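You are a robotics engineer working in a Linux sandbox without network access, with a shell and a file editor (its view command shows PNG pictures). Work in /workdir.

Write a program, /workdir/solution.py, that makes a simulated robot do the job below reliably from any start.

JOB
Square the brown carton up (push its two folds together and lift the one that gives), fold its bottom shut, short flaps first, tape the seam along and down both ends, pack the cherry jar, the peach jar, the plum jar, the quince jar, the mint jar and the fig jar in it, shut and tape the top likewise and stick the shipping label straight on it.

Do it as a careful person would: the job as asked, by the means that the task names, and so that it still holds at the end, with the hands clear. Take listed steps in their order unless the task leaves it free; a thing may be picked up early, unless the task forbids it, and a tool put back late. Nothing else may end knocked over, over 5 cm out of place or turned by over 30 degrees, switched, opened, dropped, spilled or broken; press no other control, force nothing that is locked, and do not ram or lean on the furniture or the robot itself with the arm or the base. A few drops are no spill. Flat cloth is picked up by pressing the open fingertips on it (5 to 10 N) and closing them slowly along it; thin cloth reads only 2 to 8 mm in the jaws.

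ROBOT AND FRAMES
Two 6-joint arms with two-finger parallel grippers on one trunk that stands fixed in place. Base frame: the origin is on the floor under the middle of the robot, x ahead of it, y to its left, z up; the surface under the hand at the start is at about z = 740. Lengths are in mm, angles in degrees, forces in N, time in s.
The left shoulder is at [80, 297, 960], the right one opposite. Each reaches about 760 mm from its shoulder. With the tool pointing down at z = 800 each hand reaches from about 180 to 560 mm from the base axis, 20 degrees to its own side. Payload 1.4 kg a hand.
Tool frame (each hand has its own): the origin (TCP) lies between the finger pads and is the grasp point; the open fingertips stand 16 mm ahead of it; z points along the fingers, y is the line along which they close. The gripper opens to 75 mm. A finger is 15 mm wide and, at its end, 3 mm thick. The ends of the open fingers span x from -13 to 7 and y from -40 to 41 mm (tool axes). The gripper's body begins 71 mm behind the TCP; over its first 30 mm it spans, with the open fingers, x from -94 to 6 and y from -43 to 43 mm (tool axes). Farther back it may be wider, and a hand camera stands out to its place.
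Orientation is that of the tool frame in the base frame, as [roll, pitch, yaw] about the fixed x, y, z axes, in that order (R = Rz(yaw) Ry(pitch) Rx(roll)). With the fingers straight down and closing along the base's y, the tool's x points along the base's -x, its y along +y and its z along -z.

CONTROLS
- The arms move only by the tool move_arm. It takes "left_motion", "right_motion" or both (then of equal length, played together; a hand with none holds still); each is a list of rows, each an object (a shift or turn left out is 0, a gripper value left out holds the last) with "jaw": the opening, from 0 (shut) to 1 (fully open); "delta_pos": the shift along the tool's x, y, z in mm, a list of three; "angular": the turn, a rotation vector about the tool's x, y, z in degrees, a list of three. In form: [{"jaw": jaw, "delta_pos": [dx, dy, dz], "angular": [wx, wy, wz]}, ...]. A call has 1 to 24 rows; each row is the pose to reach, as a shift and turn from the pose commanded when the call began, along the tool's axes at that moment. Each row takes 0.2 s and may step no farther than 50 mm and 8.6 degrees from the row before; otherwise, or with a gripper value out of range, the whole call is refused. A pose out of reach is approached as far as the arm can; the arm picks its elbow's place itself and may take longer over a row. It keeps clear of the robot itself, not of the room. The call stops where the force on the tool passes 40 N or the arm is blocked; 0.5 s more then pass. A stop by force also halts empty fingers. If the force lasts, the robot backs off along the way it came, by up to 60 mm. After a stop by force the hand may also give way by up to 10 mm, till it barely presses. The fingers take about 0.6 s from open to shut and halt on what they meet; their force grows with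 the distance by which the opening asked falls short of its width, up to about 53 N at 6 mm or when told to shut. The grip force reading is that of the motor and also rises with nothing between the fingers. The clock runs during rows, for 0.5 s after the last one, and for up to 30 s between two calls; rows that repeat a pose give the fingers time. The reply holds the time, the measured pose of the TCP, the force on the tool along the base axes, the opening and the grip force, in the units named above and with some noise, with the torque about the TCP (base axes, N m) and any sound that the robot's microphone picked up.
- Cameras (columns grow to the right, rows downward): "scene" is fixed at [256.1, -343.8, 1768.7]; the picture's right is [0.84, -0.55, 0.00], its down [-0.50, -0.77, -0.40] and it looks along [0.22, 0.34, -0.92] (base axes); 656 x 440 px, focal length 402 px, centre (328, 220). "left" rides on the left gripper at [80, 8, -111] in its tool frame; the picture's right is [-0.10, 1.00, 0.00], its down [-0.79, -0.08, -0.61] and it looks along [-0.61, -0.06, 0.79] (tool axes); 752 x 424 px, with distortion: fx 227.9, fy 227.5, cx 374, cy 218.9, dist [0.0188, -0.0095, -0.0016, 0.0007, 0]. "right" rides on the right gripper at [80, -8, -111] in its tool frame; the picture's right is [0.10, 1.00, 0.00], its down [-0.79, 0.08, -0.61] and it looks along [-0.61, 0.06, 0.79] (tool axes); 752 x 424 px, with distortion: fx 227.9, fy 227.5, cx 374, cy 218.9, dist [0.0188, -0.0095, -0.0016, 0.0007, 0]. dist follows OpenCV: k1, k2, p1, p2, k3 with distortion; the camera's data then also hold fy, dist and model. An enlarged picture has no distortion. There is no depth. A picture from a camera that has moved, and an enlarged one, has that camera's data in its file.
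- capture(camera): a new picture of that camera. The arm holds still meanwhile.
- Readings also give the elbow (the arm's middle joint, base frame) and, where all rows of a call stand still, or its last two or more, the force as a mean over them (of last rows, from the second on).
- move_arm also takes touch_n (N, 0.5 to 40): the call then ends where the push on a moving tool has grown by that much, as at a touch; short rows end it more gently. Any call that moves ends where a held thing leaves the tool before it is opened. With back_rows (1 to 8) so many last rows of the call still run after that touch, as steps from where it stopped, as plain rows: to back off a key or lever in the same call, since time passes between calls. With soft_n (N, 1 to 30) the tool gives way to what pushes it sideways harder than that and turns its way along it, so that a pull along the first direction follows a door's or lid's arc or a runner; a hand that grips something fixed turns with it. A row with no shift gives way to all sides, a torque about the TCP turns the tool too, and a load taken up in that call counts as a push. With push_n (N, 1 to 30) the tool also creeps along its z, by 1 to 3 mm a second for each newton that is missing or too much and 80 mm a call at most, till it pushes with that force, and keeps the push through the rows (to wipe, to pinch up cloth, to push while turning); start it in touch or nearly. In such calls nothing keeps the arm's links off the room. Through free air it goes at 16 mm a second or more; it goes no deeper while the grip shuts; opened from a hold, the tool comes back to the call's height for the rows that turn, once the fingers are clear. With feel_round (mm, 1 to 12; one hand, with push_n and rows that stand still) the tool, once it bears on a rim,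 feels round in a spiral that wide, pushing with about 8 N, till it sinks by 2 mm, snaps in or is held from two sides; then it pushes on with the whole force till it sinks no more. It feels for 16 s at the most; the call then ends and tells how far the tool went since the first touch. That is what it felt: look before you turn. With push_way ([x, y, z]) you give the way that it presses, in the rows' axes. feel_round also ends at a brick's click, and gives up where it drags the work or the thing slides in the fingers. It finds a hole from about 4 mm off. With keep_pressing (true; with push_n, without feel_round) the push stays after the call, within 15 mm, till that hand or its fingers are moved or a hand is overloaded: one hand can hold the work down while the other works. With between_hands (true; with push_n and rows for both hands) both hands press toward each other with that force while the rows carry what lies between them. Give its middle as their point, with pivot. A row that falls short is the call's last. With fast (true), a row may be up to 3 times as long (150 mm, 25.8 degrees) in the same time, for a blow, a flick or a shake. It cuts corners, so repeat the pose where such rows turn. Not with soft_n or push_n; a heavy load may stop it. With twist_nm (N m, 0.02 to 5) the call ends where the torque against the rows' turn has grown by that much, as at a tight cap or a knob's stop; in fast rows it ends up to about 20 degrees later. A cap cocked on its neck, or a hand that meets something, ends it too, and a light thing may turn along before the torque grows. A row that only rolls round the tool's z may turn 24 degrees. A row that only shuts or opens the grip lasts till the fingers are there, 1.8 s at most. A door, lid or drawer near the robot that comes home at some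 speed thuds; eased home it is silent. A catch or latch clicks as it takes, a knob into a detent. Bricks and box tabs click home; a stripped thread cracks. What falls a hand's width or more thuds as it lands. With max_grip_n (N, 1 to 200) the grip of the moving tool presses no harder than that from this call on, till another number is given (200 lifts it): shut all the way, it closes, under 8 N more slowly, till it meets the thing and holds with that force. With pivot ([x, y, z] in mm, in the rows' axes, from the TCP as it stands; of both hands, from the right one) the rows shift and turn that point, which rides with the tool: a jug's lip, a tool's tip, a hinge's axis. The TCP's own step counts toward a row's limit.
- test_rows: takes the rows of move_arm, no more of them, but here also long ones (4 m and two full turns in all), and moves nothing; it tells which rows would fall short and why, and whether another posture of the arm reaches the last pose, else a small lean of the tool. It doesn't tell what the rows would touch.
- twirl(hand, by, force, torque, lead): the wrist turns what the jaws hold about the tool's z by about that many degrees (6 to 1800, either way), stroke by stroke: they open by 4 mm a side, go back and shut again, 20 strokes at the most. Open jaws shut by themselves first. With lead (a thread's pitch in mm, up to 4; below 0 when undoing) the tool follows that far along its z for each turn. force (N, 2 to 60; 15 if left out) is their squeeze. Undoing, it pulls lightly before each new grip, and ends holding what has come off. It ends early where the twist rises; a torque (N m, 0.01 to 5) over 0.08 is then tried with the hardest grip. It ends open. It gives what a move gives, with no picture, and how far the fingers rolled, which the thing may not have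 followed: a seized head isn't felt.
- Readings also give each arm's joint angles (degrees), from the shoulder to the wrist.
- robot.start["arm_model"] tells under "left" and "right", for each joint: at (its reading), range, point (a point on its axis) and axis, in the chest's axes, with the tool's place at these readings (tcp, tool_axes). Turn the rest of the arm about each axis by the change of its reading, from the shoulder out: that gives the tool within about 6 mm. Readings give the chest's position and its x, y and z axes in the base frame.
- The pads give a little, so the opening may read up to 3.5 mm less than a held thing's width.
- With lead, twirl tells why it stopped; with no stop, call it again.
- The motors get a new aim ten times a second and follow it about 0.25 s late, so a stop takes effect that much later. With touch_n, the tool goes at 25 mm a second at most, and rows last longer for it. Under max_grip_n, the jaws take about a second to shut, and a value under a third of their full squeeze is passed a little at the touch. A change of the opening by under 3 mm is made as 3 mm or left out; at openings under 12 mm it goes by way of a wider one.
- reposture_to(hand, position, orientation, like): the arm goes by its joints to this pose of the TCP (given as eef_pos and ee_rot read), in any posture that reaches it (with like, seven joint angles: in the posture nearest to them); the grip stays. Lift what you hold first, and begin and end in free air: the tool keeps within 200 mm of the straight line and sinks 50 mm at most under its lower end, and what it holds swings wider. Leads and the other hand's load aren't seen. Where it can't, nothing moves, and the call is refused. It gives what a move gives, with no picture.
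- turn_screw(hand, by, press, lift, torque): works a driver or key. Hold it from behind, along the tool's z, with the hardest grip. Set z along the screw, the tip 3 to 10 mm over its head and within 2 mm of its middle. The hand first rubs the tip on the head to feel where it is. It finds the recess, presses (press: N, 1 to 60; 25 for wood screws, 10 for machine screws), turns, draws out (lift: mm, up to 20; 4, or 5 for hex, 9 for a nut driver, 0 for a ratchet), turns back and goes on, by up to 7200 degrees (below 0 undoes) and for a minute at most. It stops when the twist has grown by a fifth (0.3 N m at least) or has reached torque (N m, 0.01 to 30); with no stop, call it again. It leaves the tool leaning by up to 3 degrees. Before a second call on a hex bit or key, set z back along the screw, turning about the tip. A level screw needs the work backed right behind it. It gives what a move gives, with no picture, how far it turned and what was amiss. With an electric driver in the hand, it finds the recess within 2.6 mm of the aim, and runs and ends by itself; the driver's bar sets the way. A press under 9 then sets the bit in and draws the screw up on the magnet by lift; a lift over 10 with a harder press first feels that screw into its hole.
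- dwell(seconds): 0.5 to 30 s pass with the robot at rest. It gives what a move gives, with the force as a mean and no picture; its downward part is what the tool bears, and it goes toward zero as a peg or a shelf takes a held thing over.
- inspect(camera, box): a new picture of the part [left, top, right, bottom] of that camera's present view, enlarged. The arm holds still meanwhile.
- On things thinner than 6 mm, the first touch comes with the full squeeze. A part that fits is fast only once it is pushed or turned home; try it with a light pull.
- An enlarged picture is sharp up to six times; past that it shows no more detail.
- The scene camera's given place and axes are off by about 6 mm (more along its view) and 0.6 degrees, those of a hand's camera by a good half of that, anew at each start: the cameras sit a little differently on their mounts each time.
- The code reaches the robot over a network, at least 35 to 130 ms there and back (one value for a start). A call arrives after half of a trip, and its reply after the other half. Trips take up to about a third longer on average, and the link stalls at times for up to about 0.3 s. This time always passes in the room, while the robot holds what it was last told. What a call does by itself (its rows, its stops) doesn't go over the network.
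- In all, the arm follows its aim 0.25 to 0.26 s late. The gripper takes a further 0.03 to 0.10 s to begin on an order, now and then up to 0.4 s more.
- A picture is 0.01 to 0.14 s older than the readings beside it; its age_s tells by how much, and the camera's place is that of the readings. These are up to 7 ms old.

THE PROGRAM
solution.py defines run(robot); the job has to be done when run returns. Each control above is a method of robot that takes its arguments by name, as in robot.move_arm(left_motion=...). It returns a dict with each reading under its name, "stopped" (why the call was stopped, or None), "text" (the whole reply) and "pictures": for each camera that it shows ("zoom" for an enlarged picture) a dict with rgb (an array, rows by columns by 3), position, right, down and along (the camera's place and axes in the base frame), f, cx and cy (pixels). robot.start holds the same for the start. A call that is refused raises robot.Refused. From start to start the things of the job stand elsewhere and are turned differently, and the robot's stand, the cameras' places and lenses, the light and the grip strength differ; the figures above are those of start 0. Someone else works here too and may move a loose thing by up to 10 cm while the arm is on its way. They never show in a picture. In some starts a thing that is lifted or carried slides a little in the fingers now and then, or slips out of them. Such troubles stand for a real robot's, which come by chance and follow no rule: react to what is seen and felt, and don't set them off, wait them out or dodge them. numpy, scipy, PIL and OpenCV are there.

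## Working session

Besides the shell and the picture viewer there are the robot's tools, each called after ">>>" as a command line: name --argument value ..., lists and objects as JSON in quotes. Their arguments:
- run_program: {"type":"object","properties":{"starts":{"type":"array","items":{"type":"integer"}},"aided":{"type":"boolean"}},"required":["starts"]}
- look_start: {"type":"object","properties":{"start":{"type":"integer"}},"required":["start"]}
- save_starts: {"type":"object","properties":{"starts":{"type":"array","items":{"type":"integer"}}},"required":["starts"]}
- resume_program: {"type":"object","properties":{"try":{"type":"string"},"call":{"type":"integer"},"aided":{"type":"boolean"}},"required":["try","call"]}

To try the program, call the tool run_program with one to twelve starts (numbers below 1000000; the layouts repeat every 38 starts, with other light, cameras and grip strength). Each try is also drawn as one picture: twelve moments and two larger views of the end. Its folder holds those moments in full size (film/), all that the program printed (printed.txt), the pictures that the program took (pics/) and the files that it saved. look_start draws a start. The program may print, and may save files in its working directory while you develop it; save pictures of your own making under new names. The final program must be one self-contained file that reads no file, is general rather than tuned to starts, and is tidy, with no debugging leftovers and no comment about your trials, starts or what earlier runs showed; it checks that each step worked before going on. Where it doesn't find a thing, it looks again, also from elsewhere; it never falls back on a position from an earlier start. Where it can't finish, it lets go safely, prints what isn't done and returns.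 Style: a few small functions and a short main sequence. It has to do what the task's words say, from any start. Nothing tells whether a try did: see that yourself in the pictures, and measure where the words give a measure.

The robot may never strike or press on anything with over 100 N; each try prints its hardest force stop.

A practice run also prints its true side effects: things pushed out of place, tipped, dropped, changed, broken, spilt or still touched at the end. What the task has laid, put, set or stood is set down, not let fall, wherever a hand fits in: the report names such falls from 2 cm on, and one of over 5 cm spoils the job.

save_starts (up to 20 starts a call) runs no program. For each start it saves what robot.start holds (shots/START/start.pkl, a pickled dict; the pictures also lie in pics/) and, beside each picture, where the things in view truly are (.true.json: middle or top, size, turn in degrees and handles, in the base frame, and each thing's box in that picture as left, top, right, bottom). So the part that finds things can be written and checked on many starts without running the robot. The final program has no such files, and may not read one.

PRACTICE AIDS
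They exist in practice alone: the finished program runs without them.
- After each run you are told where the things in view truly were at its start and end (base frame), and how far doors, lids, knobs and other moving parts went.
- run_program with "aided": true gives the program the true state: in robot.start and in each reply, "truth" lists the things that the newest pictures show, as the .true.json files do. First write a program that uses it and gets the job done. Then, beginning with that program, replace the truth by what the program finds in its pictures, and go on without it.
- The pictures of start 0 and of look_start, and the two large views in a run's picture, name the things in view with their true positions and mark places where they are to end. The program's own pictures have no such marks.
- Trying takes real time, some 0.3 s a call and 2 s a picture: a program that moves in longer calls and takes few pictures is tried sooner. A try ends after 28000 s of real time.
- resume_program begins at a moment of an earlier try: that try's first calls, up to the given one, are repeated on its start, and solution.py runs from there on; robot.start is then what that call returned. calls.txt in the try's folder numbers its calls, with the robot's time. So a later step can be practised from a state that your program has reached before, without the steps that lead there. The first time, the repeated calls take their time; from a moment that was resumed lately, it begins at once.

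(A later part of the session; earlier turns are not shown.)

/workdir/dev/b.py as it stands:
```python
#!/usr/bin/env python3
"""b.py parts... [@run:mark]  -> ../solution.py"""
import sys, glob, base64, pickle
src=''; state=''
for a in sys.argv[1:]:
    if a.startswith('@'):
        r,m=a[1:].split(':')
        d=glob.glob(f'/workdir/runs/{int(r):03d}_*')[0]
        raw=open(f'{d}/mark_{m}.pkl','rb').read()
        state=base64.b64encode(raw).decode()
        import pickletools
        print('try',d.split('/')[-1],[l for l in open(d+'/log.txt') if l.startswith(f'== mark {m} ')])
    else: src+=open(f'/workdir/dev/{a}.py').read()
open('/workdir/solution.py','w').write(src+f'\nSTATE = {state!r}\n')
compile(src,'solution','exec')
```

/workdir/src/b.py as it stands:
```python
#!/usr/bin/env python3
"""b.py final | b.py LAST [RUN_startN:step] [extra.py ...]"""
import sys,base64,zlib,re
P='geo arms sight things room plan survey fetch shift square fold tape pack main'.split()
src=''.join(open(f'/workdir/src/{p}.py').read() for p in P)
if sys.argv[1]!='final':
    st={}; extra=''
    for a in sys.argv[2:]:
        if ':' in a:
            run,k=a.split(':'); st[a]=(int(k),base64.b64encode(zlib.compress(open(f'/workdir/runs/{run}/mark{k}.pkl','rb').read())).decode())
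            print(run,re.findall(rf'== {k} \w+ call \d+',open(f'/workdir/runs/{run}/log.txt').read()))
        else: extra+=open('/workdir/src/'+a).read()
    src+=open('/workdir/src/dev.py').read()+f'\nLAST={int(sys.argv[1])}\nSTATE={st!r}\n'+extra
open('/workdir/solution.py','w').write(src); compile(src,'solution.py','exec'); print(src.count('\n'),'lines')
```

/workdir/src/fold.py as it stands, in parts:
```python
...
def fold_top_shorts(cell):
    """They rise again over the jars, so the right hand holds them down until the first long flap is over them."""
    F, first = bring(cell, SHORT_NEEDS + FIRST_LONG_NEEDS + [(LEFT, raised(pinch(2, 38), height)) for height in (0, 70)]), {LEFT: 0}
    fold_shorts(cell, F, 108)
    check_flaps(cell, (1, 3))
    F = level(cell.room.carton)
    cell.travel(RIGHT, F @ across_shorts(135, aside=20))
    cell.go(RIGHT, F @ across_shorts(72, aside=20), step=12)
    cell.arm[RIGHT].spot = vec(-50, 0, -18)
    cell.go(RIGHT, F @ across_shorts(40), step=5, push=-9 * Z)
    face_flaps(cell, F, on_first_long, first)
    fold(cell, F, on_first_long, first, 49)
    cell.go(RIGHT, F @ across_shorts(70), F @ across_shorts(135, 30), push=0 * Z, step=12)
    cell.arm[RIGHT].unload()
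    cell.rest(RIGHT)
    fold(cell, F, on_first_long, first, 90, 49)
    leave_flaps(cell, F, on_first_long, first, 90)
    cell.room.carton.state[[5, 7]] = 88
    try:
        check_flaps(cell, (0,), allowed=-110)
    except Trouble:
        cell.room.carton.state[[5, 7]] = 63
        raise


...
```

View /workdir/pics/a.png

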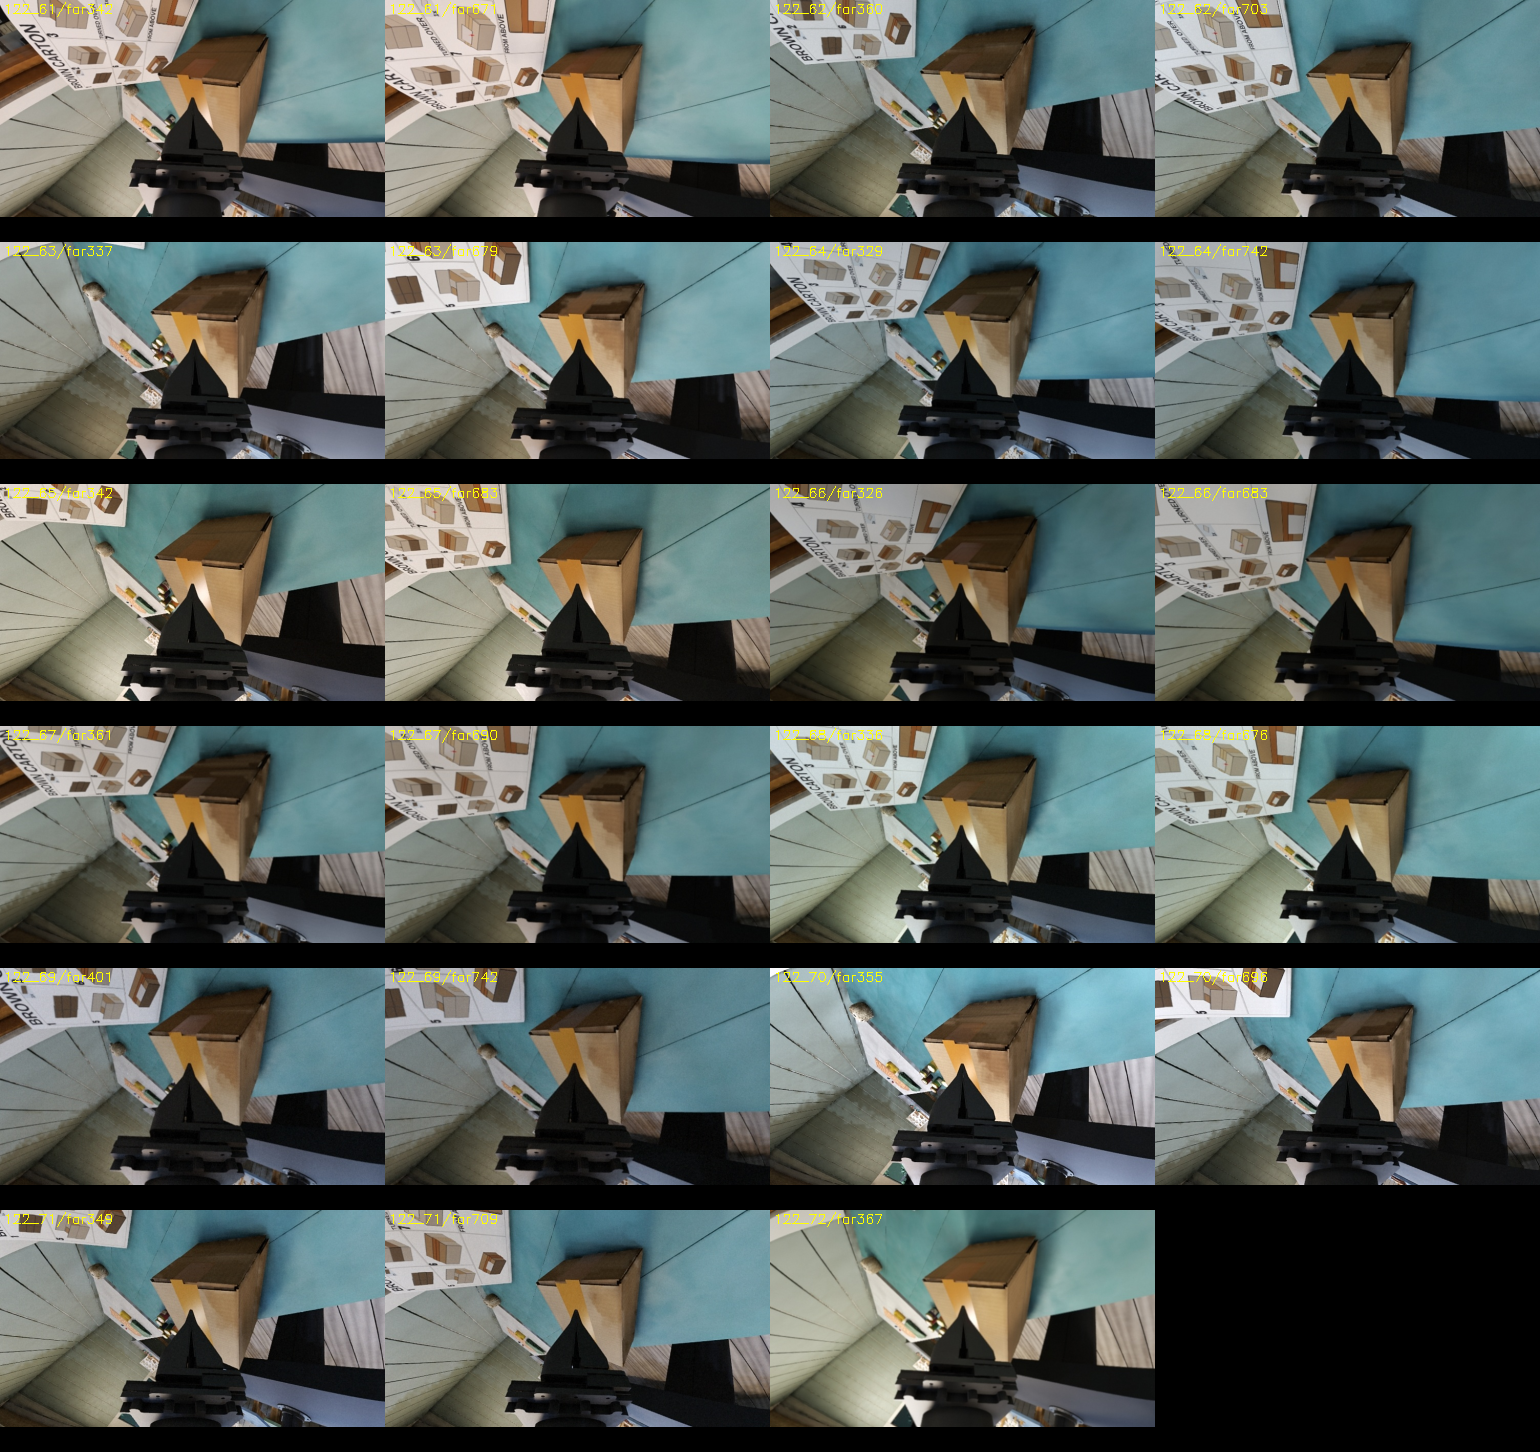

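```bash
cd /workdir/src && sed -i 's/check_flaps(cell, (0,), allowed=-110)/check_flaps(cell, (0,), 0, -110)/' fold.py && grep -n "check_flaps" dry.py; python3 - <<'E'
import cv2,glob,numpy as np
fs=sorted(glob.glob('/workdir/runs/122*/far*.jpg'))
t=[]
for f in fs:
    im=cv2.imread(f)[40:200,260:540].astype(float)
    im=np.clip((im/255)**0.8*520,0,255).astype(np.uint8)
    im=cv2.resize(im,None,fx=1.3,fy=1.3); cv2.putText(im,f.split('runs/')[1][:-4],(3,14),0,.5,(0,0,255),1); t.append(im)
while len(t)%4: t.append(0*t[0])
cv2.imwrite('/workdir/pics/a.png',np.vstack([np.hstack(t[i:i+4]) for i in range(0,len(t),4)]))
E
(OMP_NUM_THREADS=1 OPENBLAS_NUM_THREADS=1 timeout 400 python3 dry.py 1 13 2>&1 | tail -20)
```

```text
24:    o.see_carton=see; o.confirm=o.locate=o.check_flap_held=lambda *a:None; o.check_gun=lambda c:True; o.label_skew=lambda *a:0; o.refind=lambda *a:1; o.check_flaps=lambda c,*a:see(c); o.check_tape=lambda c:see(c)
 13 102s 3d17 4c20 5c9 7h18 7h9 7h14 8c18 9c13 10c7 | 
```

View /workdir/pics/a.png

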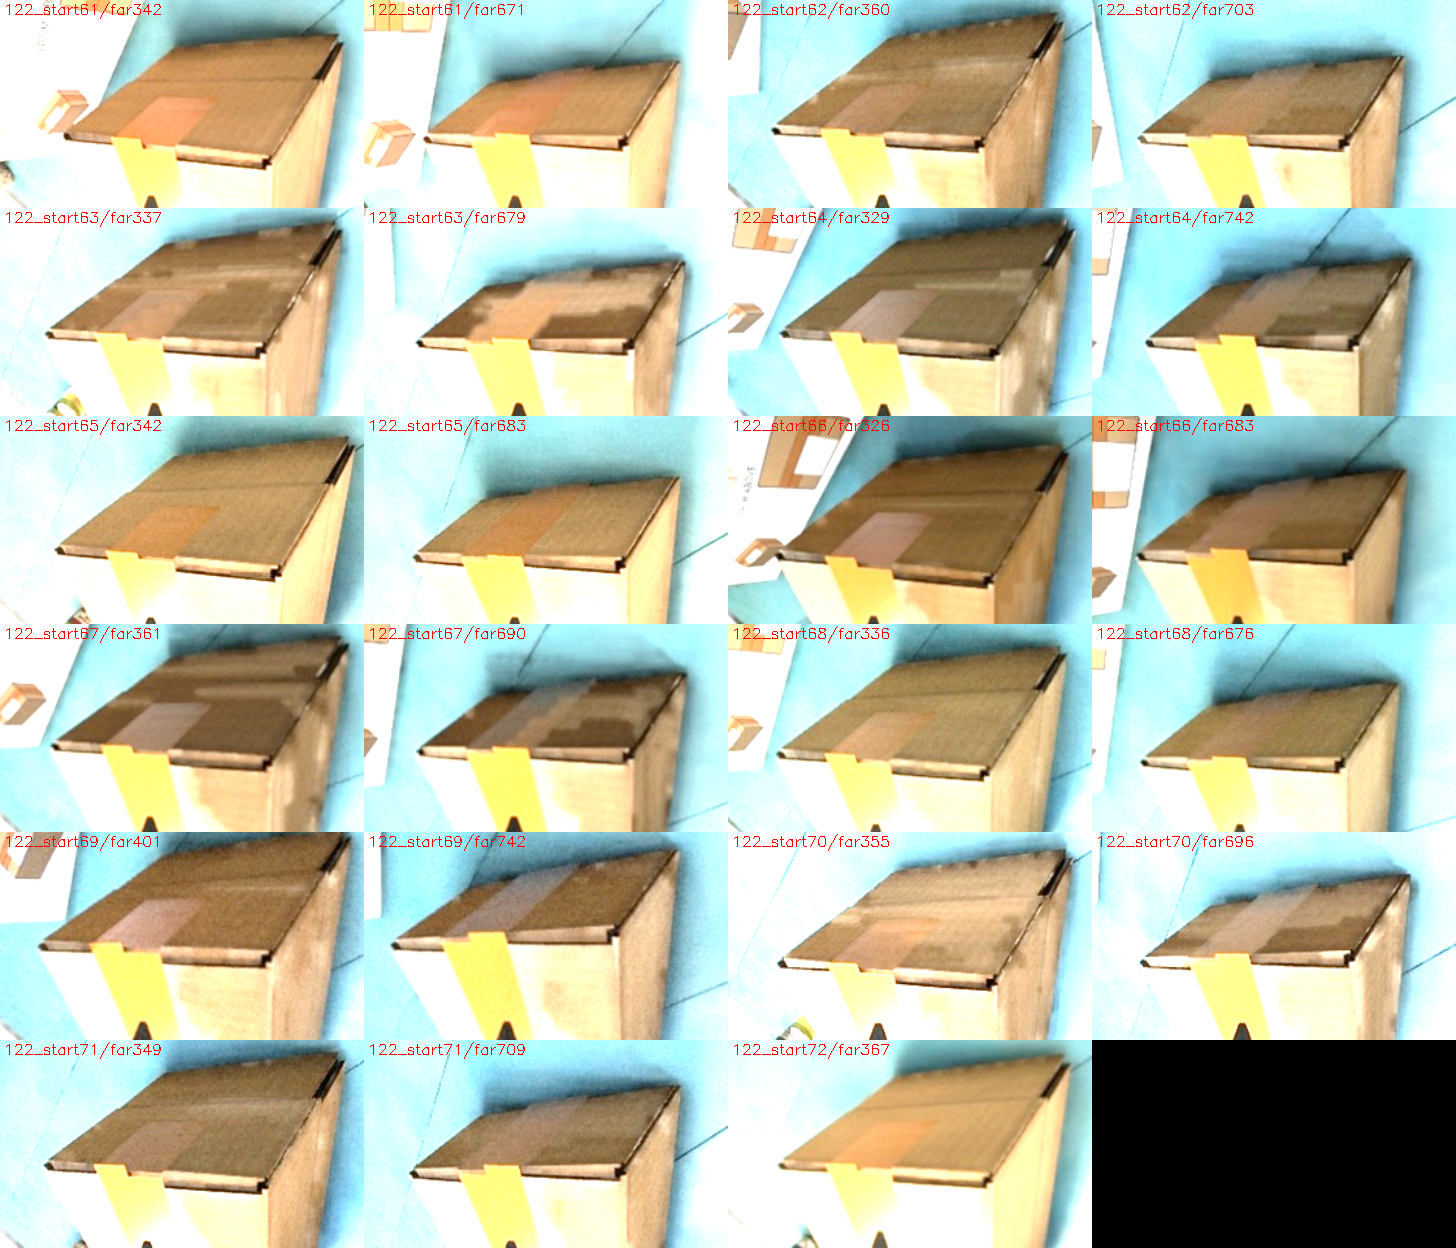

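```bash
cd /workdir/src && ./b.py 13 w.py
```

```text
2384 lines
```

>>> run_program --starts '[73,74,75,76,77,78,79,80,81,82,83,84]' --aided true

```text
start 73: the program ran to its end; ended at 1721 s after 811 calls; force stops 0; side effects: none; picture: runs/123_start73/film.png
truly, at the start (base frame, mm): brown carton middle [426.0, 64.0, 742.0], turned -71.0 degrees; cherry jar middle [578.0, 305.0, 770.0], turned -104.0 degrees; brown carton inside top [389.0, 51.0, 818.0], turned -71.0 degrees; peach jar middle [342.0, 344.0, 770.0], turned 15.0 degrees; plum jar middle [462.0, 274.0, 770.0], turned -93.0 degrees; quince jar middle [594.0, 395.0, 770.0], turned 3.0 degrees; mint jar middle [627.0, 211.0, 770.0], turned -112.0 degrees; fig jar middle [382.0, 244.0, 770.0], turned -151.0 degrees; shipping label middle [552.0, -469.0, 815.0], turned -84.0 degrees; brown carton front bottom flap middle [347.0, 36.0, 742.0], turned to 0.0 degrees (shut 90.0, open 0.0); brown carton left bottom flap middle [339.0, 71.0, 748.0], turned to 0.0 degrees (shut 90.0, open 0.0); brown carton back bottom flap middle [396.0, -106.0, 751.0], turned to 0.0 degrees (shut 90.0, open 0.0); brown carton left wall middle [415.0, 97.0, 748.0], turned to 2.0 degrees (shut 90.0, open 0.0); brown carton back wall middle [475.0, -78.0, 751.0], turned to 178.0 degrees (shut 90.0, open 0.0); brown carton left top flap middle [490.0, 123.0, 748.0], turned to 0.0 degrees (shut 90.0, open 0.0); brown carton front top flap middle [506.0, 91.0, 742.0], turned to 0.0 degrees (shut 90.0, open 0.0)
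truly, at the end (base frame, mm): brown carton middle [515.0, 52.0, 787.0], turned -39.0 degrees; shipping label middle [442.0, -32.0, 835.0], turned 51.0 degrees; brown carton left top flap middle [413.0, 39.0, 829.0], turned to 89.9 degrees (shut 90.0, open 0.0); brown carton back top flap middle [447.0, -41.0, 833.0], turned to 90.1 degrees (shut 90.0, open 0.0); brown carton left wall middle [382.0, 62.0, 787.0], turned to 87.8 degrees (shut 90.0, open 0.0); brown carton back wall middle [422.0, -70.0, 787.0], turned to 92.2 degrees (shut 90.0, open 0.0); brown carton right top flap middle [525.0, -57.0, 829.0], turned to 89.9 degrees (shut 90.0, open 0.0); brown carton front top flap middle [491.0, 23.0, 833.0], turned to 90.2 degrees (shut 90.0, open 0.0); red tape gun middle [517.0, -304.0, 769.0], turned 2.0 degrees; brown carton right wall middle [555.0, -80.0, 787.0], turned to 87.8 degrees (shut 90.0, open 0.0)
truly, parts that move: brown carton front bottom flap turns from 90 (shut) to 0 (open) degrees: 0 at the start, 0 to 90.4 on the way, 90 at the end; brown carton left bottom flap turns from 90 (shut) to 0 (open) degrees: 0 at the start, 0 to 148.6 on the way, 89.7 at the end; brown carton back bottom flap turns from 90 (shut) to 0 (open) degrees: 0 at the start, -42.1 to 90.4 on the way, 90 at the end; brown carton left wall turns from 90 (shut) to 0 (open) degrees: 2 at the start, 2 to 135 on the way, 87.8 at the end; brown carton back wall turns from 90 (shut) to 0 (open) degrees: 178 at the start, 45 to 178 on the way, 92.2 at the end; brown carton left top flap turns from 90 (shut) to 0 (open) degrees: 0 at the start, -0.7 to 105.9 on the way, 89.9 at the end; brown carton front top flap turns from 90 (shut) to 0 (open) degrees: 0 at the start, -1.8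 to 90.3 on the way, 90.2 at the end; brown carton right bottom flap turns from 90 (shut) to 0 (open) degrees: -0 at the start, -0.1 to 149.3 on the way, 89.7 at the end

start 74: the program ran to its end; ended at 1466 s after 727 calls; force stops 0; side effects: none; picture: runs/123_start74/film.png
truly, at the start (base frame, mm): brown carton middle [398.0, 173.0, 742.0], turned -108.0 degrees; cherry jar middle [312.0, 432.0, 770.0], turned -76.0 degrees; brown carton inside top [361.0, 186.0, 818.0], turned -108.0 degrees; peach jar middle [661.0, 442.0, 770.0], turned -49.0 degrees; plum jar middle [404.0, 337.0, 770.0], turned 84.0 degrees; quince jar middle [419.0, 505.0, 770.0], turned 121.0 degrees; mint jar middle [488.0, 421.0, 770.0], turned 19.0 degrees; fig jar middle [568.0, 334.0, 770.0], turned 135.0 degrees; shipping label middle [473.0, -397.0, 815.0], turned -57.0 degrees; brown carton back bottom flap middle [271.0, 58.0, 751.0], turned to 0.0 degrees (shut 90.0, open 0.0); brown carton back wall middle [351.0, 31.0, 751.0], turned to 178.0 degrees (shut 90.0, open 0.0); brown carton back top flap middle [430.0, 5.0, 751.0], turned to 0.0 degrees (shut 90.0, open 0.0); brown carton front bottom flap middle [319.0, 200.0, 742.0], turned to 0.0 degrees (shut 90.0, open 0.0); brown carton left bottom flap middle [333.0, 232.0, 748.0], turned to 0.0 degrees (shut 90.0, open 0.0); brown carton left wall middle [409.0, 207.0, 748.0], turned to 2.0 degrees (shut 90.0, open 0.0); brown carton front top flap middle [478.0, 147.0, 742.0], turned to 0.0 degrees (shut 90.0, open 0.0)
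truly, at the end (base frame, mm): brown carton middle [523.0, 96.0, 787.0], turned -39.0 degrees; shipping label middle [450.0, 1.0, 835.0], turned 51.0 degrees; brown carton left top flap middle [419.0, 81.0, 829.0], turned to 89.9 degrees (shut 90.0, open 0.0); brown carton left wall middle [389.0, 104.0, 787.0], turned to 88.3 degrees (shut 90.0, open 0.0); brown carton front top flap middle [499.0, 66.0, 833.0], turned to 90.2 degrees (shut 90.0, open 0.0); brown carton back top flap middle [454.0, 3.0, 833.0], turned to 90.1 degrees (shut 90.0, open 0.0); red tape gun middle [462.0, -200.0, 769.0], turned 4.0 degrees; brown carton back wall middle [430.0, -27.0, 787.0], turned to 91.7 degrees (shut 90.0, open 0.0); label feeder middle [494.0, -383.0, 777.0], turned -57.0 degrees; brown carton right top flap middle [533.0, -12.0, 829.0], turned to 89.9 degrees (shut 90.0, open 0.0)
truly, parts that move: brown carton back bottom flap turns from 90 (shut) to 0 (open) degrees: 0 at the start, -39.7 to 90.4 on the way, 90 at the end; brown carton back wall turns from 90 (shut) to 0 (open) degrees: 178 at the start, 45 to 178 on the way, 91.7 at the end; brown carton back top flap turns from 90 (shut) to 0 (open) degrees: 0 at the start, -4 to 90.3 on the way, 90.1 at the end; brown carton front bottom flap turns from 90 (shut) to 0 (open) degrees: 0 at the start, 0 to 90.4 on the way, 90 at the end; brown carton left bottom flap turns from 90 (shut) to 0 (open) degrees: 0 at the start, 0 to 150.8 on the way, 89.7 at the end; brown carton left wall turns from 90 (shut) to 0 (open) degrees: 2 at the start, 2 to 135 on the way, 88.3 at the end; brown carton front top flap turns from 90 (shut) to 0 (open) degrees: 0 at the start, -3 to 90.3 on the way, 90.2 at the end; brown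 carton left top flap turns from 90 (shut) to 0 (open) degrees: 0 at the start, -1.1 to 104.9 on the way, 89.9 at the end

start 75: the program ran to its end; ended at 1726 s after 877 calls; force stops 1, the hardest at 40 N; side effects: none; picture: runs/123_start75/film.png
truly, at the start (base frame, mm): cherry jar middle [634.0, 268.0, 770.0], turned 34.0 degrees; brown carton inside top [400.0, 110.0, 818.0], turned -90.0 degrees; peach jar middle [479.0, 336.0, 770.0], turned -90.0 degrees; plum jar middle [425.0, 478.0, 770.0], turned -170.0 degrees; quince jar middle [345.0, 316.0, 770.0], turned 68.0 degrees; mint jar middle [628.0, 180.0, 770.0], turned 109.0 degrees; fig jar middle [629.0, 368.0, 770.0], turned 34.0 degrees; shipping label middle [525.0, -390.0, 815.0], turned -90.0 degrees; brown carton back bottom flap middle [356.0, -40.0, 751.0], turned to 0.0 degrees (shut 90.0, open 0.0); brown carton front bottom flap middle [356.0, 110.0, 742.0], turned to 0.0 degrees (shut 90.0, open 0.0); brown carton left bottom flap middle [360.0, 145.0, 748.0], turned to 0.0 degrees (shut 90.0, open 0.0); brown carton back wall middle [440.0, -40.0, 751.0], turned to 178.0 degrees (shut 90.0, open 0.0); brown carton left wall middle [440.0, 145.0, 748.0], turned to 2.0 degrees (shut 90.0, open 0.0); brown carton back top flap middle [524.0, -40.0, 751.0], turned to 0.0 degrees (shut 90.0, open 0.0); brown carton front top flap middle [524.0, 110.0, 742.0], turned to 0.0 degrees (shut 90.0, open 0.0); brown carton left top flap middle [520.0, 145.0, 748.0], turned to 0.0 degrees (shut 90.0, open 0.0)
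truly, at the end (base frame, mm): brown carton middle [528.0, 67.0, 787.0], turned -37.0 degrees; shipping label middle [459.0, -25.0, 835.0], turned 52.0 degrees; brown carton left top flap middle [423.0, 50.0, 829.0], turned to 89.9 degrees (shut 90.0, open 0.0); brown carton left wall middle [392.0, 72.0, 787.0], turned to 89.9 degrees (shut 90.0, open 0.0); brown carton back top flap middle [458.0, -26.0, 833.0], turned to 90.1 degrees (shut 90.0, open 0.0); red tape gun middle [460.0, -246.0, 769.0], turned 9.0 degrees; brown carton back wall middle [435.0, -56.0, 787.0], turned to 90.1 degrees (shut 90.0, open 0.0); brown carton front top flap middle [505.0, 36.0, 833.0], turned to 90.2 degrees (shut 90.0, open 0.0); brown carton right top flap middle [541.0, -39.0, 829.0], turned to 89.9 degrees (shut 90.0, open 0.0); label feeder middle [551.0, -390.0, 777.0], turned -90.0 degrees; brown carton right wall middle [571.0, -62.0, 787.0], turned to 89.9 degrees (shut 90.0, open 0.0)
truly, parts that move: brown carton back bottom flap turns from 90 (shut) to 0 (open) degrees: 0 at the start, -43.2 to 90.4 on the way, 90 at the end; brown carton front bottom flap turns from 90 (shut) to 0 (open) degrees: 0 at the start, 0 to 90.4 on the way, 90 at the end; brown carton left bottom flap turns from 90 (shut) to 0 (open) degrees: 0 at the start, 0 to 151.5 on the way, 89.7 at the end; brown carton back wall turns from 90 (shut) to 0 (open) degrees: 178 at the start, 45 to 178 on the way, 90.1 at the end; brown carton left wall turns from 90 (shut) to 0 (open) degrees: 2 at the start, 2 to 135 on the way, 89.9 at the end; brown carton back top flap turns from 90 (shut) to 0 (open) degrees: 0 at the start, -5.6 to 90.3 on the way, 90.1 at the end; brown carton front top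 flap turns from 90 (shut) to 0 (open) degrees: 0 at the start, -14.8 to 90.3 on the way, 90.2 at the end; brown carton left top flap turns from 90 (shut) to 0 (open) degrees: 0 at the start, -0.4 to 105.4 on the way, 89.9 at the end

start 76: the program ran to its end; ended at 1537 s after 743 calls; force stops 0; side effects: none; picture: runs/123_start76/film.png
truly, at the start (base frame, mm): cherry jar middle [309.0, 326.0, 770.0], turned 97.0 degrees; brown carton inside top [446.0, 82.0, 818.0], turned -100.0 degrees; peach jar middle [533.0, 352.0, 770.0], turned -122.0 degrees; plum jar middle [638.0, 96.0, 770.0], turned 178.0 degrees; quince jar middle [450.0, 271.0, 770.0], turned -102.0 degrees; mint jar middle [346.0, 230.0, 770.0], turned -161.0 degrees; fig jar middle [637.0, 280.0, 770.0], turned -55.0 degrees; shipping label middle [539.0, -456.0, 815.0], turned -91.0 degrees; brown carton left bottom flap middle [412.0, 124.0, 748.0], turned to 0.0 degrees (shut 90.0, open 0.0); brown carton front bottom flap middle [402.0, 90.0, 742.0], turned to 0.0 degrees (shut 90.0, open 0.0); brown carton left wall middle [491.0, 110.0, 748.0], turned to 2.0 degrees (shut 90.0, open 0.0); red tape gun middle [518.0, -309.0, 769.0], turned 3.0 degrees; label feeder middle [565.0, -456.0, 777.0], turned -91.0 degrees; brown carton left top flap middle [570.0, 96.0, 748.0], turned to 0.0 degrees (shut 90.0, open 0.0); brown carton back bottom flap middle [376.0, -58.0, 751.0], turned to 0.0 degrees (shut 90.0, open 0.0); brown carton right bottom flap middle [374.0, -93.0, 744.0], turned to -0.0 degrees (shut 90.0, open 0.0)
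truly, at the end (base frame, mm): brown carton middle [513.0, 43.0, 787.0], turned -40.0 degrees; shipping label middle [433.0, -44.0, 835.0], turned 51.0 degrees; brown carton left top flap middle [410.0, 31.0, 829.0], turned to 89.9 degrees (shut 90.0, open 0.0); brown carton back top flap middle [443.0, -48.0, 833.0], turned to 90.1 degrees (shut 90.0, open 0.0); brown carton left wall middle [380.0, 54.0, 787.0], turned to 88.0 degrees (shut 90.0, open 0.0); brown carton back wall middle [419.0, -78.0, 787.0], turned to 92.0 degrees (shut 90.0, open 0.0); brown carton right top flap middle [522.0, -65.0, 829.0], turned to 89.9 degrees (shut 90.0, open 0.0); brown carton front top flap middle [489.0, 14.0, 833.0], turned to 90.2 degrees (shut 90.0, open 0.0); red tape gun middle [517.0, -313.0, 769.0], turned 1.0 degrees; brown carton right wall middle [552.0, -89.0, 787.0], turned to 88.0 degrees (shut 90.0, open 0.0)
truly, parts that move: brown carton left bottom flap turns from 90 (shut) to 0 (open) degrees: 0 at the start, 0 to 148.8 on the way, 89.7 at the end; brown carton front bottom flap turns from 90 (shut) to 0 (open) degrees: 0 at the start, 0 to 90.4 on the way, 90 at the end; brown carton left wall turns from 90 (shut) to 0 (open) degrees: 2 at the start, 2 to 135 on the way, 88 at the end; brown carton left top flap turns from 90 (shut) to 0 (open) degrees: 0 at the start, -0.6 to 106.4 on the way, 89.9 at the end; brown carton back bottom flap turns from 90 (shut) to 0 (open) degrees: 0 at the start, -43.1 to 90.4 on the way, 90 at the end; brown carton right bottom flap turns from 90 (shut) to 0 (open) degrees: -0 at the start, -0 to 150.6 on the way, 89.7 at the end; brown carton right wall turns from 90 (shut) to 0 (open) degrees: 2 at the start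, 2 to 90.3 on the way, 88 at the end; brown carton back wall turns from 90 (shut) to 0 (open) degrees: 178 at the start, 45 to 178 on the way, 92 at the end

start 77: the program ran to its end; ended at 724 s after 406 calls; force stops 0; side effects: none; picture: runs/123_start77/film.png
truly, at the start (base frame, mm): cherry jar middle [428.0, 518.0, 770.0], turned 159.0 degrees; brown carton inside top [495.0, 178.0, 818.0], turned -106.0 degrees; peach jar middle [567.0, 446.0, 770.0], turned 19.0 degrees; plum jar middle [513.0, 344.0, 770.0], turned -144.0 degrees; quince jar middle [702.0, 381.0, 770.0], turned 27.0 degrees; mint jar middle [733.0, 120.0, 770.0], turned -150.0 degrees; fig jar middle [679.0, 488.0, 770.0], turned -12.0 degrees; shipping label middle [539.0, -361.0, 815.0], turned -113.0 degrees; brown carton back bottom flap middle [410.0, 47.0, 751.0], turned to 0.0 degrees (shut 90.0, open 0.0); brown carton back wall middle [490.0, 23.0, 751.0], turned to 178.0 degrees (shut 90.0, open 0.0); brown carton left bottom flap middle [466.0, 223.0, 748.0], turned to 0.0 degrees (shut 90.0, open 0.0); brown carton front bottom flap middle [453.0, 191.0, 742.0], turned to 0.0 degrees (shut 90.0, open 0.0); brown carton left wall middle [543.0, 201.0, 748.0], turned to 2.0 degrees (shut 90.0, open 0.0); brown carton back top flap middle [571.0, 0.0, 751.0], turned to 0.0 degrees (shut 90.0, open 0.0); brown carton left top flap middle [620.0, 178.0, 748.0], turned to 0.0 degrees (shut 90.0, open 0.0); brown carton front top flap middle [613.0, 143.0, 742.0], turned to 0.0 degrees (shut 90.0, open 0.0)
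truly, at the end (base frame, mm): brown carton middle [533.0, 167.0, 742.0], turned -106.0 degrees; cherry jar middle [428.0, 518.0, 770.0], turned 159.0 degrees; brown carton inside top [495.0, 178.0, 818.0], turned -106.0 degrees; peach jar middle [382.0, 460.0, 770.0], turned 62.0 degrees; plum jar middle [485.0, 369.0, 770.0], turned -34.0 degrees; quince jar middle [473.0, 452.0, 770.0], turned 75.0 degrees; mint jar middle [733.0, 120.0, 770.0], turned -150.0 degrees; fig jar middle [404.0, 566.0, 770.0], turned -66.0 degrees; shipping label middle [539.0, -361.0, 815.0], turned -113.0 degrees; brown carton left bottom flap middle [466.0, 223.0, 748.0], turned to 0.0 degrees (shut 90.0, open 0.0); brown carton front bottom flap middle [453.0, 191.0, 742.0], turned to 0.0 degrees (shut 90.0, open 0.0); brown carton back bottom flap middle [410.0, 47.0, 751.0], turned to 0.0 degrees (shut 90.0, open 0.0); brown carton right bottom flap middle [404.0, 12.0, 744.0], turned to -0.0 degrees (shut 90.0, open 0.0); brown carton left wall middle [543.0, 201.0, 748.0], turned to 2.0 degrees (shut 90.0, open 0.0); brown carton back wall middle [490.0, 23.0, 751.0], turned to 178.0 degrees (shut 90.0, open 0.0); label feeder middle [563.0, -371.0, 777.0], turned -113.0 degrees
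truly, parts that move: brown carton back bottom flap turns from 90 (shut) to 0 (open) degrees: 0 at the start, 0 to 0 on the way, 0 at the end; brown carton back wall turns from 90 (shut) to 0 (open) degrees: 178 at the start, 178 to 178 on the way, 178 at the end; brown carton left bottom flap turns from 90 (shut) to 0 (open) degrees: 0 at the start, 0 to 0 on the way, 0 at the end; brown carton front bottom flap turns from 90 (shut) to 0 (open) degrees: 0 at the start, 0 to 0 on the way, 0 at the end; brown carton left wall turns from 90 (shut) to 0 (open) degrees: 2 at the start, 2 to 2 on the way, 2 at the end; brown carton back top flap turns from 90 (shut) to 0 (open) degrees: 0 at the start, 0 to 0 on the way, 0 at the end; brown carton left top flap turns from 90 (shut) to 0 (open) degrees: 0 at the start, 0 to 0 on the way, 0 at the end; brown carton front top flap turns from 90 (shut) to 0 (open) degrees: 0 at the start, 0 to 0 on the way, 0 at the end

start 78: the program ran to its end; ended at 1739 s after 842 calls; force stops 0; side effects: none; picture: runs/123_start78/film.png
truly, at the start (base frame, mm): cherry jar middle [468.0, 228.0, 770.0], turned -154.0 degrees; brown carton inside top [399.0, 29.0, 818.0], turned -101.0 degrees; peach jar middle [668.0, 145.0, 770.0], turned 93.0 degrees; plum jar middle [492.0, 316.0, 770.0], turned -70.0 degrees; quince jar middle [651.0, 233.0, 770.0], turned -153.0 degrees; mint jar middle [663.0, 349.0, 770.0], turned 112.0 degrees; fig jar middle [488.0, 471.0, 770.0], turned 95.0 degrees; shipping label middle [583.0, -451.0, 815.0], turned -117.0 degrees; brown carton back bottom flap middle [328.0, -110.0, 751.0], turned to 0.0 degrees (shut 90.0, open 0.0); brown carton front bottom flap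 middle [356.0, 37.0, 742.0], turned to 0.0 degrees (shut 90.0, open 0.0); brown carton left bottom flap middle [366.0, 71.0, 748.0], turned to 0.0 degrees (shut 90.0, open 0.0); brown carton back wall middle [411.0, -125.0, 751.0], turned to 178.0 degrees (shut 90.0, open 0.0); brown carton left wall middle [445.0, 57.0, 748.0], turned to 2.0 degrees (shut 90.0, open 0.0); brown carton back top flap middle [493.0, -141.0, 751.0], turned to 0.0 degrees (shut 90.0, open 0.0); brown carton front top flap middle [521.0, 7.0, 742.0], turned to 0.0 degrees (shut 90.0, open 0.0); brown carton left top flap middle [523.0, 42.0, 748.0], turned to 0.0 degrees (shut 90.0, open 0.0)
truly, at the end (base frame, mm): brown carton middle [522.0, 35.0, 787.0], turned -40.0 degrees; shipping label middle [452.0, -60.0, 835.0], turned -132.0 degrees; brown carton back top flap middle [448.0, -53.0, 833.0], turned to 90.2 degrees (shut 90.0, open 0.0); brown carton left top flap middle [416.0, 24.0, 829.0], turned to 89.9 degrees (shut 90.0, open 0.0); brown carton back wall middle [423.0, -82.0, 787.0], turned to 90.2 degrees (shut 90.0, open 0.0); brown carton left wall middle [387.0, 49.0, 787.0], turned to 89.8 degrees (shut 90.0, open 0.0); brown carton right top flap middle [529.0, -71.0, 829.0], turned to 89.9 degrees (shut 90.0, open 0.0); brown carton front top flap middle [497.0, 6.0, 833.0], turned to 90.2 degrees (shut 90.0, open 0.0); brown carton right wall middle [558.0, -96.0, 787.0], turned to 89.8 degrees (shut 90.0, open 0.0)
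truly, parts that move: brown carton back bottom flap turns from 90 (shut) to 0 (open) degrees: 0 at the start, -41.2 to 90.4 on the way, 90 at the end; brown carton front bottom flap turns from 90 (shut) to 0 (open) degrees: 0 at the start, 0 to 90.4 on the way, 90 at the end; brown carton left bottom flap turns from 90 (shut) to 0 (open) degrees: 0 at the start, 0 to 151.3 on the way, 89.7 at the end; brown carton back wall turns from 90 (shut) to 0 (open) degrees: 178 at the start, 45 to 178 on the way, 90.2 at the end; brown carton left wall turns from 90 (shut) to 0 (open) degrees: 2 at the start, 2 to 135 on the way, 89.8 at the end; brown carton back top flap turns from 90 (shut) to 0 (open) degrees: 0 at the start, -6.6 to 90.3 on the way, 90.2 at the end; brown carton front top flap turns from 90 (shut) to 0 (open) degrees: 0 at the start, -10.9 to 90.3 on the way, 90.2 at the end; brown carton left top flap turns from 90 (shut) to 0 (open) degrees: 0 at the start, -0.5 to 105.4 on the way, 89.9 at the end

start 79: the program ran to its end; ended at 335 s after 176 calls; force stops 4, the hardest at 56 N; side effects: post jar is still touched; picture: runs/123_start79/film.png
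truly, at the start (base frame, mm): cherry jar middle [352.0, 228.0, 770.0], turned -20.0 degrees; brown carton inside top [461.0, 93.0, 818.0], turned -91.0 degrees; peach jar middle [437.0, 300.0, 770.0], turned 79.0 degrees; plum jar middle [456.0, 453.0, 770.0], turned 93.0 degrees; quince jar middle [668.0, 302.0, 770.0], turned 87.0 degrees; mint jar middle [417.0, 375.0, 770.0], turned -76.0 degrees; fig jar middle [521.0, 274.0, 770.0], turned -95.0 degrees; shipping label middle [479.0, -476.0, 815.0], turned -70.0 degrees; brown carton back bottom flap middle [414.0, -56.0, 751.0], turned to 0.0 degrees (shut 90.0, open 0.0); brown carton front bottom flap middle [417.0, 94.0, 742.0], turned to 0.0 degrees (shut 90.0, open 0.0); brown carton left bottom flap middle [421.0, 129.0, 748.0], turned to 0.0 degrees (shut 90.0, open 0.0); brown carton back wall middle [498.0, -58.0, 751.0], turned to 178.0 degrees (shut 90.0, open 0.0); brown carton left wall middle [501.0, 127.0, 748.0], turned to 2.0 degrees (shut 90.0, open 0.0); brown carton back top flap middle [581.0, -59.0, 751.0], turned to 0.0 degrees (shut 90.0, open 0.0); brown carton left top flap middle [581.0, 126.0, 748.0], turned to 0.0 degrees (shut 90.0, open 0.0); brown carton front top flap middle [584.0, 91.0, 742.0], turned to 0.0 degrees (shut 90.0, open 0.0)
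truly, at the end (base frame, mm): brown carton middle [501.0, 92.0, 742.0], turned -91.0 degrees; cherry jar middle [332.0, 523.0, 770.0], turned 4.0 degrees; brown carton inside top [461.0, 93.0, 818.0], turned -91.0 degrees; peach jar middle [446.0, 327.0, 765.0], turned 149.0 degrees; plum jar middle [456.0, 453.0, 770.0], turned 93.0 degrees; quince jar middle [404.0, 538.0, 770.0], turned 178.0 degrees; mint jar middle [413.0, 381.0, 770.0], turned -78.0 degrees; fig jar middle [381.0, 441.0, 770.0], turned -34.0 degrees; shipping label middle [479.0, -476.0, 815.0], turned -70.0 degrees; brown carton left bottom flap middle [421.0, 129.0, 748.0], turned to 0.0 degrees (shut 90.0, open 0.0); brown carton left wall middle [501.0, 127.0, 748.0], turned to 2.0 degrees (shut 90.0, open 0.0); brown carton front bottom flap middle [417.0, 94.0, 742.0], turned to 0.0 degrees (shut 90.0, open 0.0); brown carton left top flap middle [581.0, 126.0, 748.0], turned to 0.0 degrees (shut 90.0, open 0.0); brown carton front top flap middle [584.0, 91.0, 742.0], turned to 0.0 degrees (shut 90.0, open 0.0); brown carton right bottom flap middle [417.0, -91.0, 744.0], turned to -0.0 degrees (shut 90.0, open 0.0); red tape gun middle [496.0, -280.0, 769.0], turned 14.0 degrees
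truly, parts that move: brown carton back bottom flap turns from 90 (shut) to 0 (open) degrees: 0 at the start, 0 to 0 on the way, 0 at the end; brown carton front bottom flap turns from 90 (shut) to 0 (open) degrees: 0 at the start, 0 to 0 on the way, 0 at the end; brown carton left bottom flap turns from 90 (shut) to 0 (open) degrees: 0 at the start, 0 to 0 on the way, 0 at the end; brown carton back wall turns from 90 (shut) to 0 (open) degrees: 178 at the start, 178 to 178 on the way, 178 at the end; brown carton left wall turns from 90 (shut) to 0 (open) degrees: 2 at the start, 2 to 2 on the way, 2 at the end; brown carton back top flap turns from 90 (shut) to 0 (open) degrees: 0 at the start, 0 to 0 on the way, 0 at the end; brown carton left top flap turns from 90 (shut) to 0 (open) degrees: 0 at the start, 0 to 0 on the way, 0 at the end; brown carton front top flap turns from 90 (shut) to 0 (open) degrees: 0 at the start, 0 to 0 on the way, 0 at the end

start 80: the program ran to its end; ended at 1689 s after 808 calls; force stops 0; side effects: none; picture: runs/123_start80/film.png
truly, at the start (base frame, mm): brown carton middle [436.0, 45.0, 742.0], turned -55.0 degrees; cherry jar middle [490.0, 330.0, 770.0], turned -144.0 degrees; brown carton inside top [403.0, 22.0, 818.0], turned -55.0 degrees; peach jar middle [540.0, 233.0, 770.0], turned 13.0 degrees; plum jar middle [691.0, 268.0, 770.0], turned 31.0 degrees; quince jar middle [385.0, 285.0, 770.0], turned -116.0 degrees; mint jar middle [656.0, 369.0, 770.0], turned 45.0 degrees; fig jar middle [555.0, 477.0, 770.0], turned 37.0 degrees; shipping label middle [576.0, -488.0, 815.0], turned -86.0 degrees; brown carton left bottom flap middle [350.0, 28.0, 748.0], turned to 0.0 degrees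 (shut 90.0, open 0.0); brown carton front bottom flap middle [367.0, -3.0, 742.0], turned to 0.0 degrees (shut 90.0, open 0.0); brown carton left wall middle [416.0, 73.0, 748.0], turned to 2.0 degrees (shut 90.0, open 0.0); brown carton back bottom flap middle [452.0, -126.0, 751.0], turned to 0.0 degrees (shut 90.0, open 0.0); brown carton left top flap middle [482.0, 119.0, 748.0], turned to 0.0 degrees (shut 90.0, open 0.0); brown carton back wall middle [521.0, -79.0, 751.0], turned to 178.0 degrees (shut 90.0, open 0.0); brown carton front top flap middle [505.0, 92.0, 742.0], turned to 0.0 degrees (shut 90.0, open 0.0)
truly, at the end (base frame, mm): brown carton middle [523.0, 37.0, 787.0], turned -40.0 degrees; shipping label middle [441.0, -46.0, 835.0], turned 51.0 degrees; brown carton back top flap middle [449.0, -52.0, 833.0], turned to 90.1 degrees (shut 90.0, open 0.0); brown carton left top flap middle [417.0, 25.0, 829.0], turned to 89.9 degrees (shut 90.0, open 0.0); brown carton left wall middle [388.0, 49.0, 787.0], turned to 89.9 degrees (shut 90.0, open 0.0); brown carton back wall middle [425.0, -81.0, 787.0], turned to 90.1 degrees (shut 90.0, open 0.0); brown carton right top flap middle [531.0, -69.0, 829.0], turned to 89.9 degrees (shut 90.0, open 0.0); brown carton front top flap middle [499.0, 8.0, 833.0], turned to 90.2 degrees (shut 90.0, open 0.0); brown carton right wall middle [560.0, -94.0, 787.0], turned to 89.9 degrees (shut 90.0, open 0.0); red tape gun middle [540.0, -318.0, 769.0], turned 6.0 degrees
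truly, parts that move: brown carton left bottom flap turns from 90 (shut) to 0 (open) degrees: 0 at the start, 0 to 149.8 on the way, 89.7 at the end; brown carton front bottom flap turns from 90 (shut) to 0 (open) degrees: 0 at the start, 0 to 90.4 on the way, 90 at the end; brown carton left wall turns from 90 (shut) to 0 (open) degrees: 2 at the start, 2 to 135 on the way, 89.9 at the end; brown carton back bottom flap turns from 90 (shut) to 0 (open) degrees: 0 at the start, -41 to 90.4 on the way, 90 at the end; brown carton left top flap turns from 90 (shut) to 0 (open) degrees: 0 at the start, -0.5 to 105 on the way, 89.9 at the end; brown carton back wall turns from 90 (shut) to 0 (open) degrees: 178 at the start, 45 to 178 on the way, 90.1 at the end; brown carton front top flap turns from 90 (shut) to 0 (open) degrees: 0 at the start, -12.2 to 90.3 on the way, 90.2 at the end; brown carton right bottom flap turns from 90 (shut) to 0 (open) degrees: -0 at the start, -0 to 150.5 on the way, 89.7 at the end

start 81: the program ran to its end; ended at 1852 s after 932 calls; force stops 0; side effects: none; picture: runs/123_start81/film.png
truly, at the start (base frame, mm): cherry jar middle [455.0, 337.0, 770.0], turned -77.0 degrees; brown carton inside top [468.0, 74.0, 818.0], turned -86.0 degrees; peach jar middle [536.0, 232.0, 770.0], turned 5.0 degrees; plum jar middle [700.0, 216.0, 770.0], turned 164.0 degrees; quince jar middle [715.0, 356.0, 770.0], turned -4.0 degrees; mint jar middle [576.0, 333.0, 770.0], turned -154.0 degrees; fig jar middle [670.0, 112.0, 770.0], turned -67.0 degrees; shipping label middle [524.0, -460.0, 815.0], turned -82.0 degrees; brown carton back bottom flap middle [435.0, -79.0, 751.0], turned to 0.0 degrees (shut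 90.0, open 0.0); brown carton left bottom flap middle [425.0, 106.0, 748.0], turned to 0.0 degrees (shut 90.0, open 0.0); brown carton front bottom flap middle [424.0, 71.0, 742.0], turned to 0.0 degrees (shut 90.0, open 0.0); brown carton left wall middle [505.0, 112.0, 748.0], turned to 2.0 degrees (shut 90.0, open 0.0); brown carton back wall middle [519.0, -72.0, 751.0], turned to 178.0 degrees (shut 90.0, open 0.0); brown carton left top flap middle [585.0, 118.0, 748.0], turned to 0.0 degrees (shut 90.0, open 0.0); brown carton back top flap middle [602.0, -66.0, 751.0], turned to 0.0 degrees (shut 90.0, open 0.0); brown carton front top flap middle [591.0, 83.0, 742.0], turned to 0.0 degrees (shut 90.0, open 0.0)
truly, at the end (base frame, mm): brown carton middle [525.0, -24.0, 787.0], turned -43.0 degrees; shipping label middle [439.0, -108.0, 835.0], turned 47.0 degrees; brown carton back top flap middle [447.0, -109.0, 833.0], turned to 90.1 degrees (shut 90.0, open 0.0); brown carton back wall middle [421.0, -137.0, 787.0], turned to 90.1 degrees (shut 90.0, open 0.0); brown carton left top flap middle [419.0, -31.0, 829.0], turned to 89.9 degrees (shut 90.0, open 0.0); brown carton right top flap middle [527.0, -131.0, 829.0], turned to 89.9 degrees (shut 90.0, open 0.0); brown carton front top flap middle [500.0, -52.0, 833.0], turned to 90.2 degrees (shut 90.0, open 0.0); brown carton left wall middle [391.0, -5.0, 787.0], turned to 89.9 degrees (shut 90.0, open 0.0); brown carton right wall middle [555.0, -157.0, 787.0], turned to 89.9 degrees (shut 90.0, open 0.0); red tape gun middle [528.0, -298.0, 769.0], turned 6.0 degrees
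truly, parts that move: brown carton back bottom flap turns from 90 (shut) to 0 (open) degrees: 0 at the start, -42.2 to 90.6 on the way, 90 at the end; brown carton left bottom flap turns from 90 (shut) to 0 (open) degrees: 0 at the start, 0 to 149.1 on the way, 89.7 at the end; brown carton front bottom flap turns from 90 (shut) to 0 (open) degrees: 0 at the start, 0 to 90.5 on the way, 90 at the end; brown carton left wall turns from 90 (shut) to 0 (open) degrees: 2 at the start, 2 to 135 on the way, 89.9 at the end; brown carton back wall turns from 90 (shut) to 0 (open) degrees: 178 at the start, 45 to 178 on the way, 90.1 at the end; brown carton left top flap turns from 90 (shut) to 0 (open) degrees: 0 at the start, -0.5 to 105 on the way, 89.9 at the end; brown carton back top flap turns from 90 (shut) to 0 (open) degrees: 0 at the start, -3.3 to 90.3 on the way, 90.1 at the end; brown carton front top flap turns from 90 (shut) to 0 (open) degrees: 0 at the start, -14.9 to 90.3 on the way, 90.2 at the end

start 82: the program ran to its end; ended at 1404 s after 689 calls; force stops 0; side effects: none; picture: runs/123_start82/film.png
truly, at the start (base frame, mm): brown carton middle [347.0, 32.0, 742.0], turned -78.0 degrees; cherry jar middle [492.0, 348.0, 770.0], turned 148.0 degrees; brown carton inside top [309.0, 23.0, 818.0], turned -78.0 degrees; peach jar middle [389.0, 236.0, 770.0], turned 73.0 degrees; plum jar middle [452.0, 468.0, 770.0], turned 61.0 degrees; quince jar middle [390.0, 351.0, 770.0], turned 66.0 degrees; mint jar middle [296.0, 214.0, 770.0], turned -174.0 degrees; fig jar middle [568.0, 94.0, 770.0], turned 20.0 degrees; shipping label middle [600.0, -421.0, 815.0], turned -86.0 degrees; brown carton left bottom flap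 middle [262.0, 49.0, 748.0], turned to 0.0 degrees (shut 90.0, open 0.0); brown carton front bottom flap middle [265.0, 14.0, 742.0], turned to 0.0 degrees (shut 90.0, open 0.0); brown carton left wall middle [340.0, 66.0, 748.0], turned to 2.0 degrees (shut 90.0, open 0.0); brown carton back bottom flap middle [298.0, -132.0, 751.0], turned to 0.0 degrees (shut 90.0, open 0.0); brown carton back wall middle [380.0, -114.0, 751.0], turned to 178.0 degrees (shut 90.0, open 0.0); brown carton left top flap middle [418.0, 84.0, 748.0], turned to 0.0 degrees (shut 90.0, open 0.0); brown carton front top flap middle [429.0, 50.0, 742.0], turned to 0.0 degrees (shut 90.0, open 0.0)
truly, at the end (base frame, mm): brown carton middle [504.0, 46.0, 787.0], turned -39.0 degrees; shipping label middle [432.0, -39.0, 835.0], turned 51.0 degrees; red tape gun middle [389.0, -303.0, 769.0], turned 20.0 degrees; brown carton left top flap middle [402.0, 33.0, 829.0], turned to 89.9 degrees (shut 90.0, open 0.0); brown carton back top flap middle [436.0, -47.0, 833.0], turned to 90.1 degrees (shut 90.0, open 0.0); brown carton left wall middle [371.0, 56.0, 787.0], turned to 87.4 degrees (shut 90.0, open 0.0); brown carton back wall middle [411.0, -76.0, 787.0], turned to 92.6 degrees (shut 90.0, open 0.0); brown carton right top flap middle [514.0, -63.0, 829.0], turned to 89.9 degrees (shut 90.0, open 0.0); brown carton front top flap middle [480.0, 17.0, 833.0], turned to 90.2 degrees (shut 90.0, open 0.0); brown carton right wall middle [544.0, -86.0, 787.0], turned to 87.4 degrees (shut 90.0, open 0.0)
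truly, parts that move: brown carton left bottom flap turns from 90 (shut) to 0 (open) degrees: 0 at the start, 0 to 149.9 on the way, 89.7 at the end; brown carton front bottom flap turns from 90 (shut) to 0 (open) degrees: 0 at the start, -0.2 to 90.4 on the way, 90 at the end; brown carton left wall turns from 90 (shut) to 0 (open) degrees: 2 at the start, 2 to 135 on the way, 87.4 at the end; brown carton back bottom flap turns from 90 (shut) to 0 (open) degrees: 0 at the start, -42.6 to 90.4 on the way, 90 at the end; brown carton back wall turns from 90 (shut) to 0 (open) degrees: 178 at the start, 45 to 178 on the way, 92.6 at the end; brown carton left top flap turns from 90 (shut) to 0 (open) degrees: 0 at the start, -0.4 to 105.4 on the way, 89.9 at the end; brown carton front top flap turns from 90 (shut) to 0 (open) degrees: 0 at the start, -1.6 to 90.3 on the way, 90.2 at the end; brown carton right wall turns from 90 (shut) to 0 (open) degrees: 2 at the start, 2 to 92.6 on the way, 87.4 at the end

start 83: the program ran to its end; ended at 1775 s after 868 calls; force stops 0; side effects: none; picture: runs/123_start83/film.png
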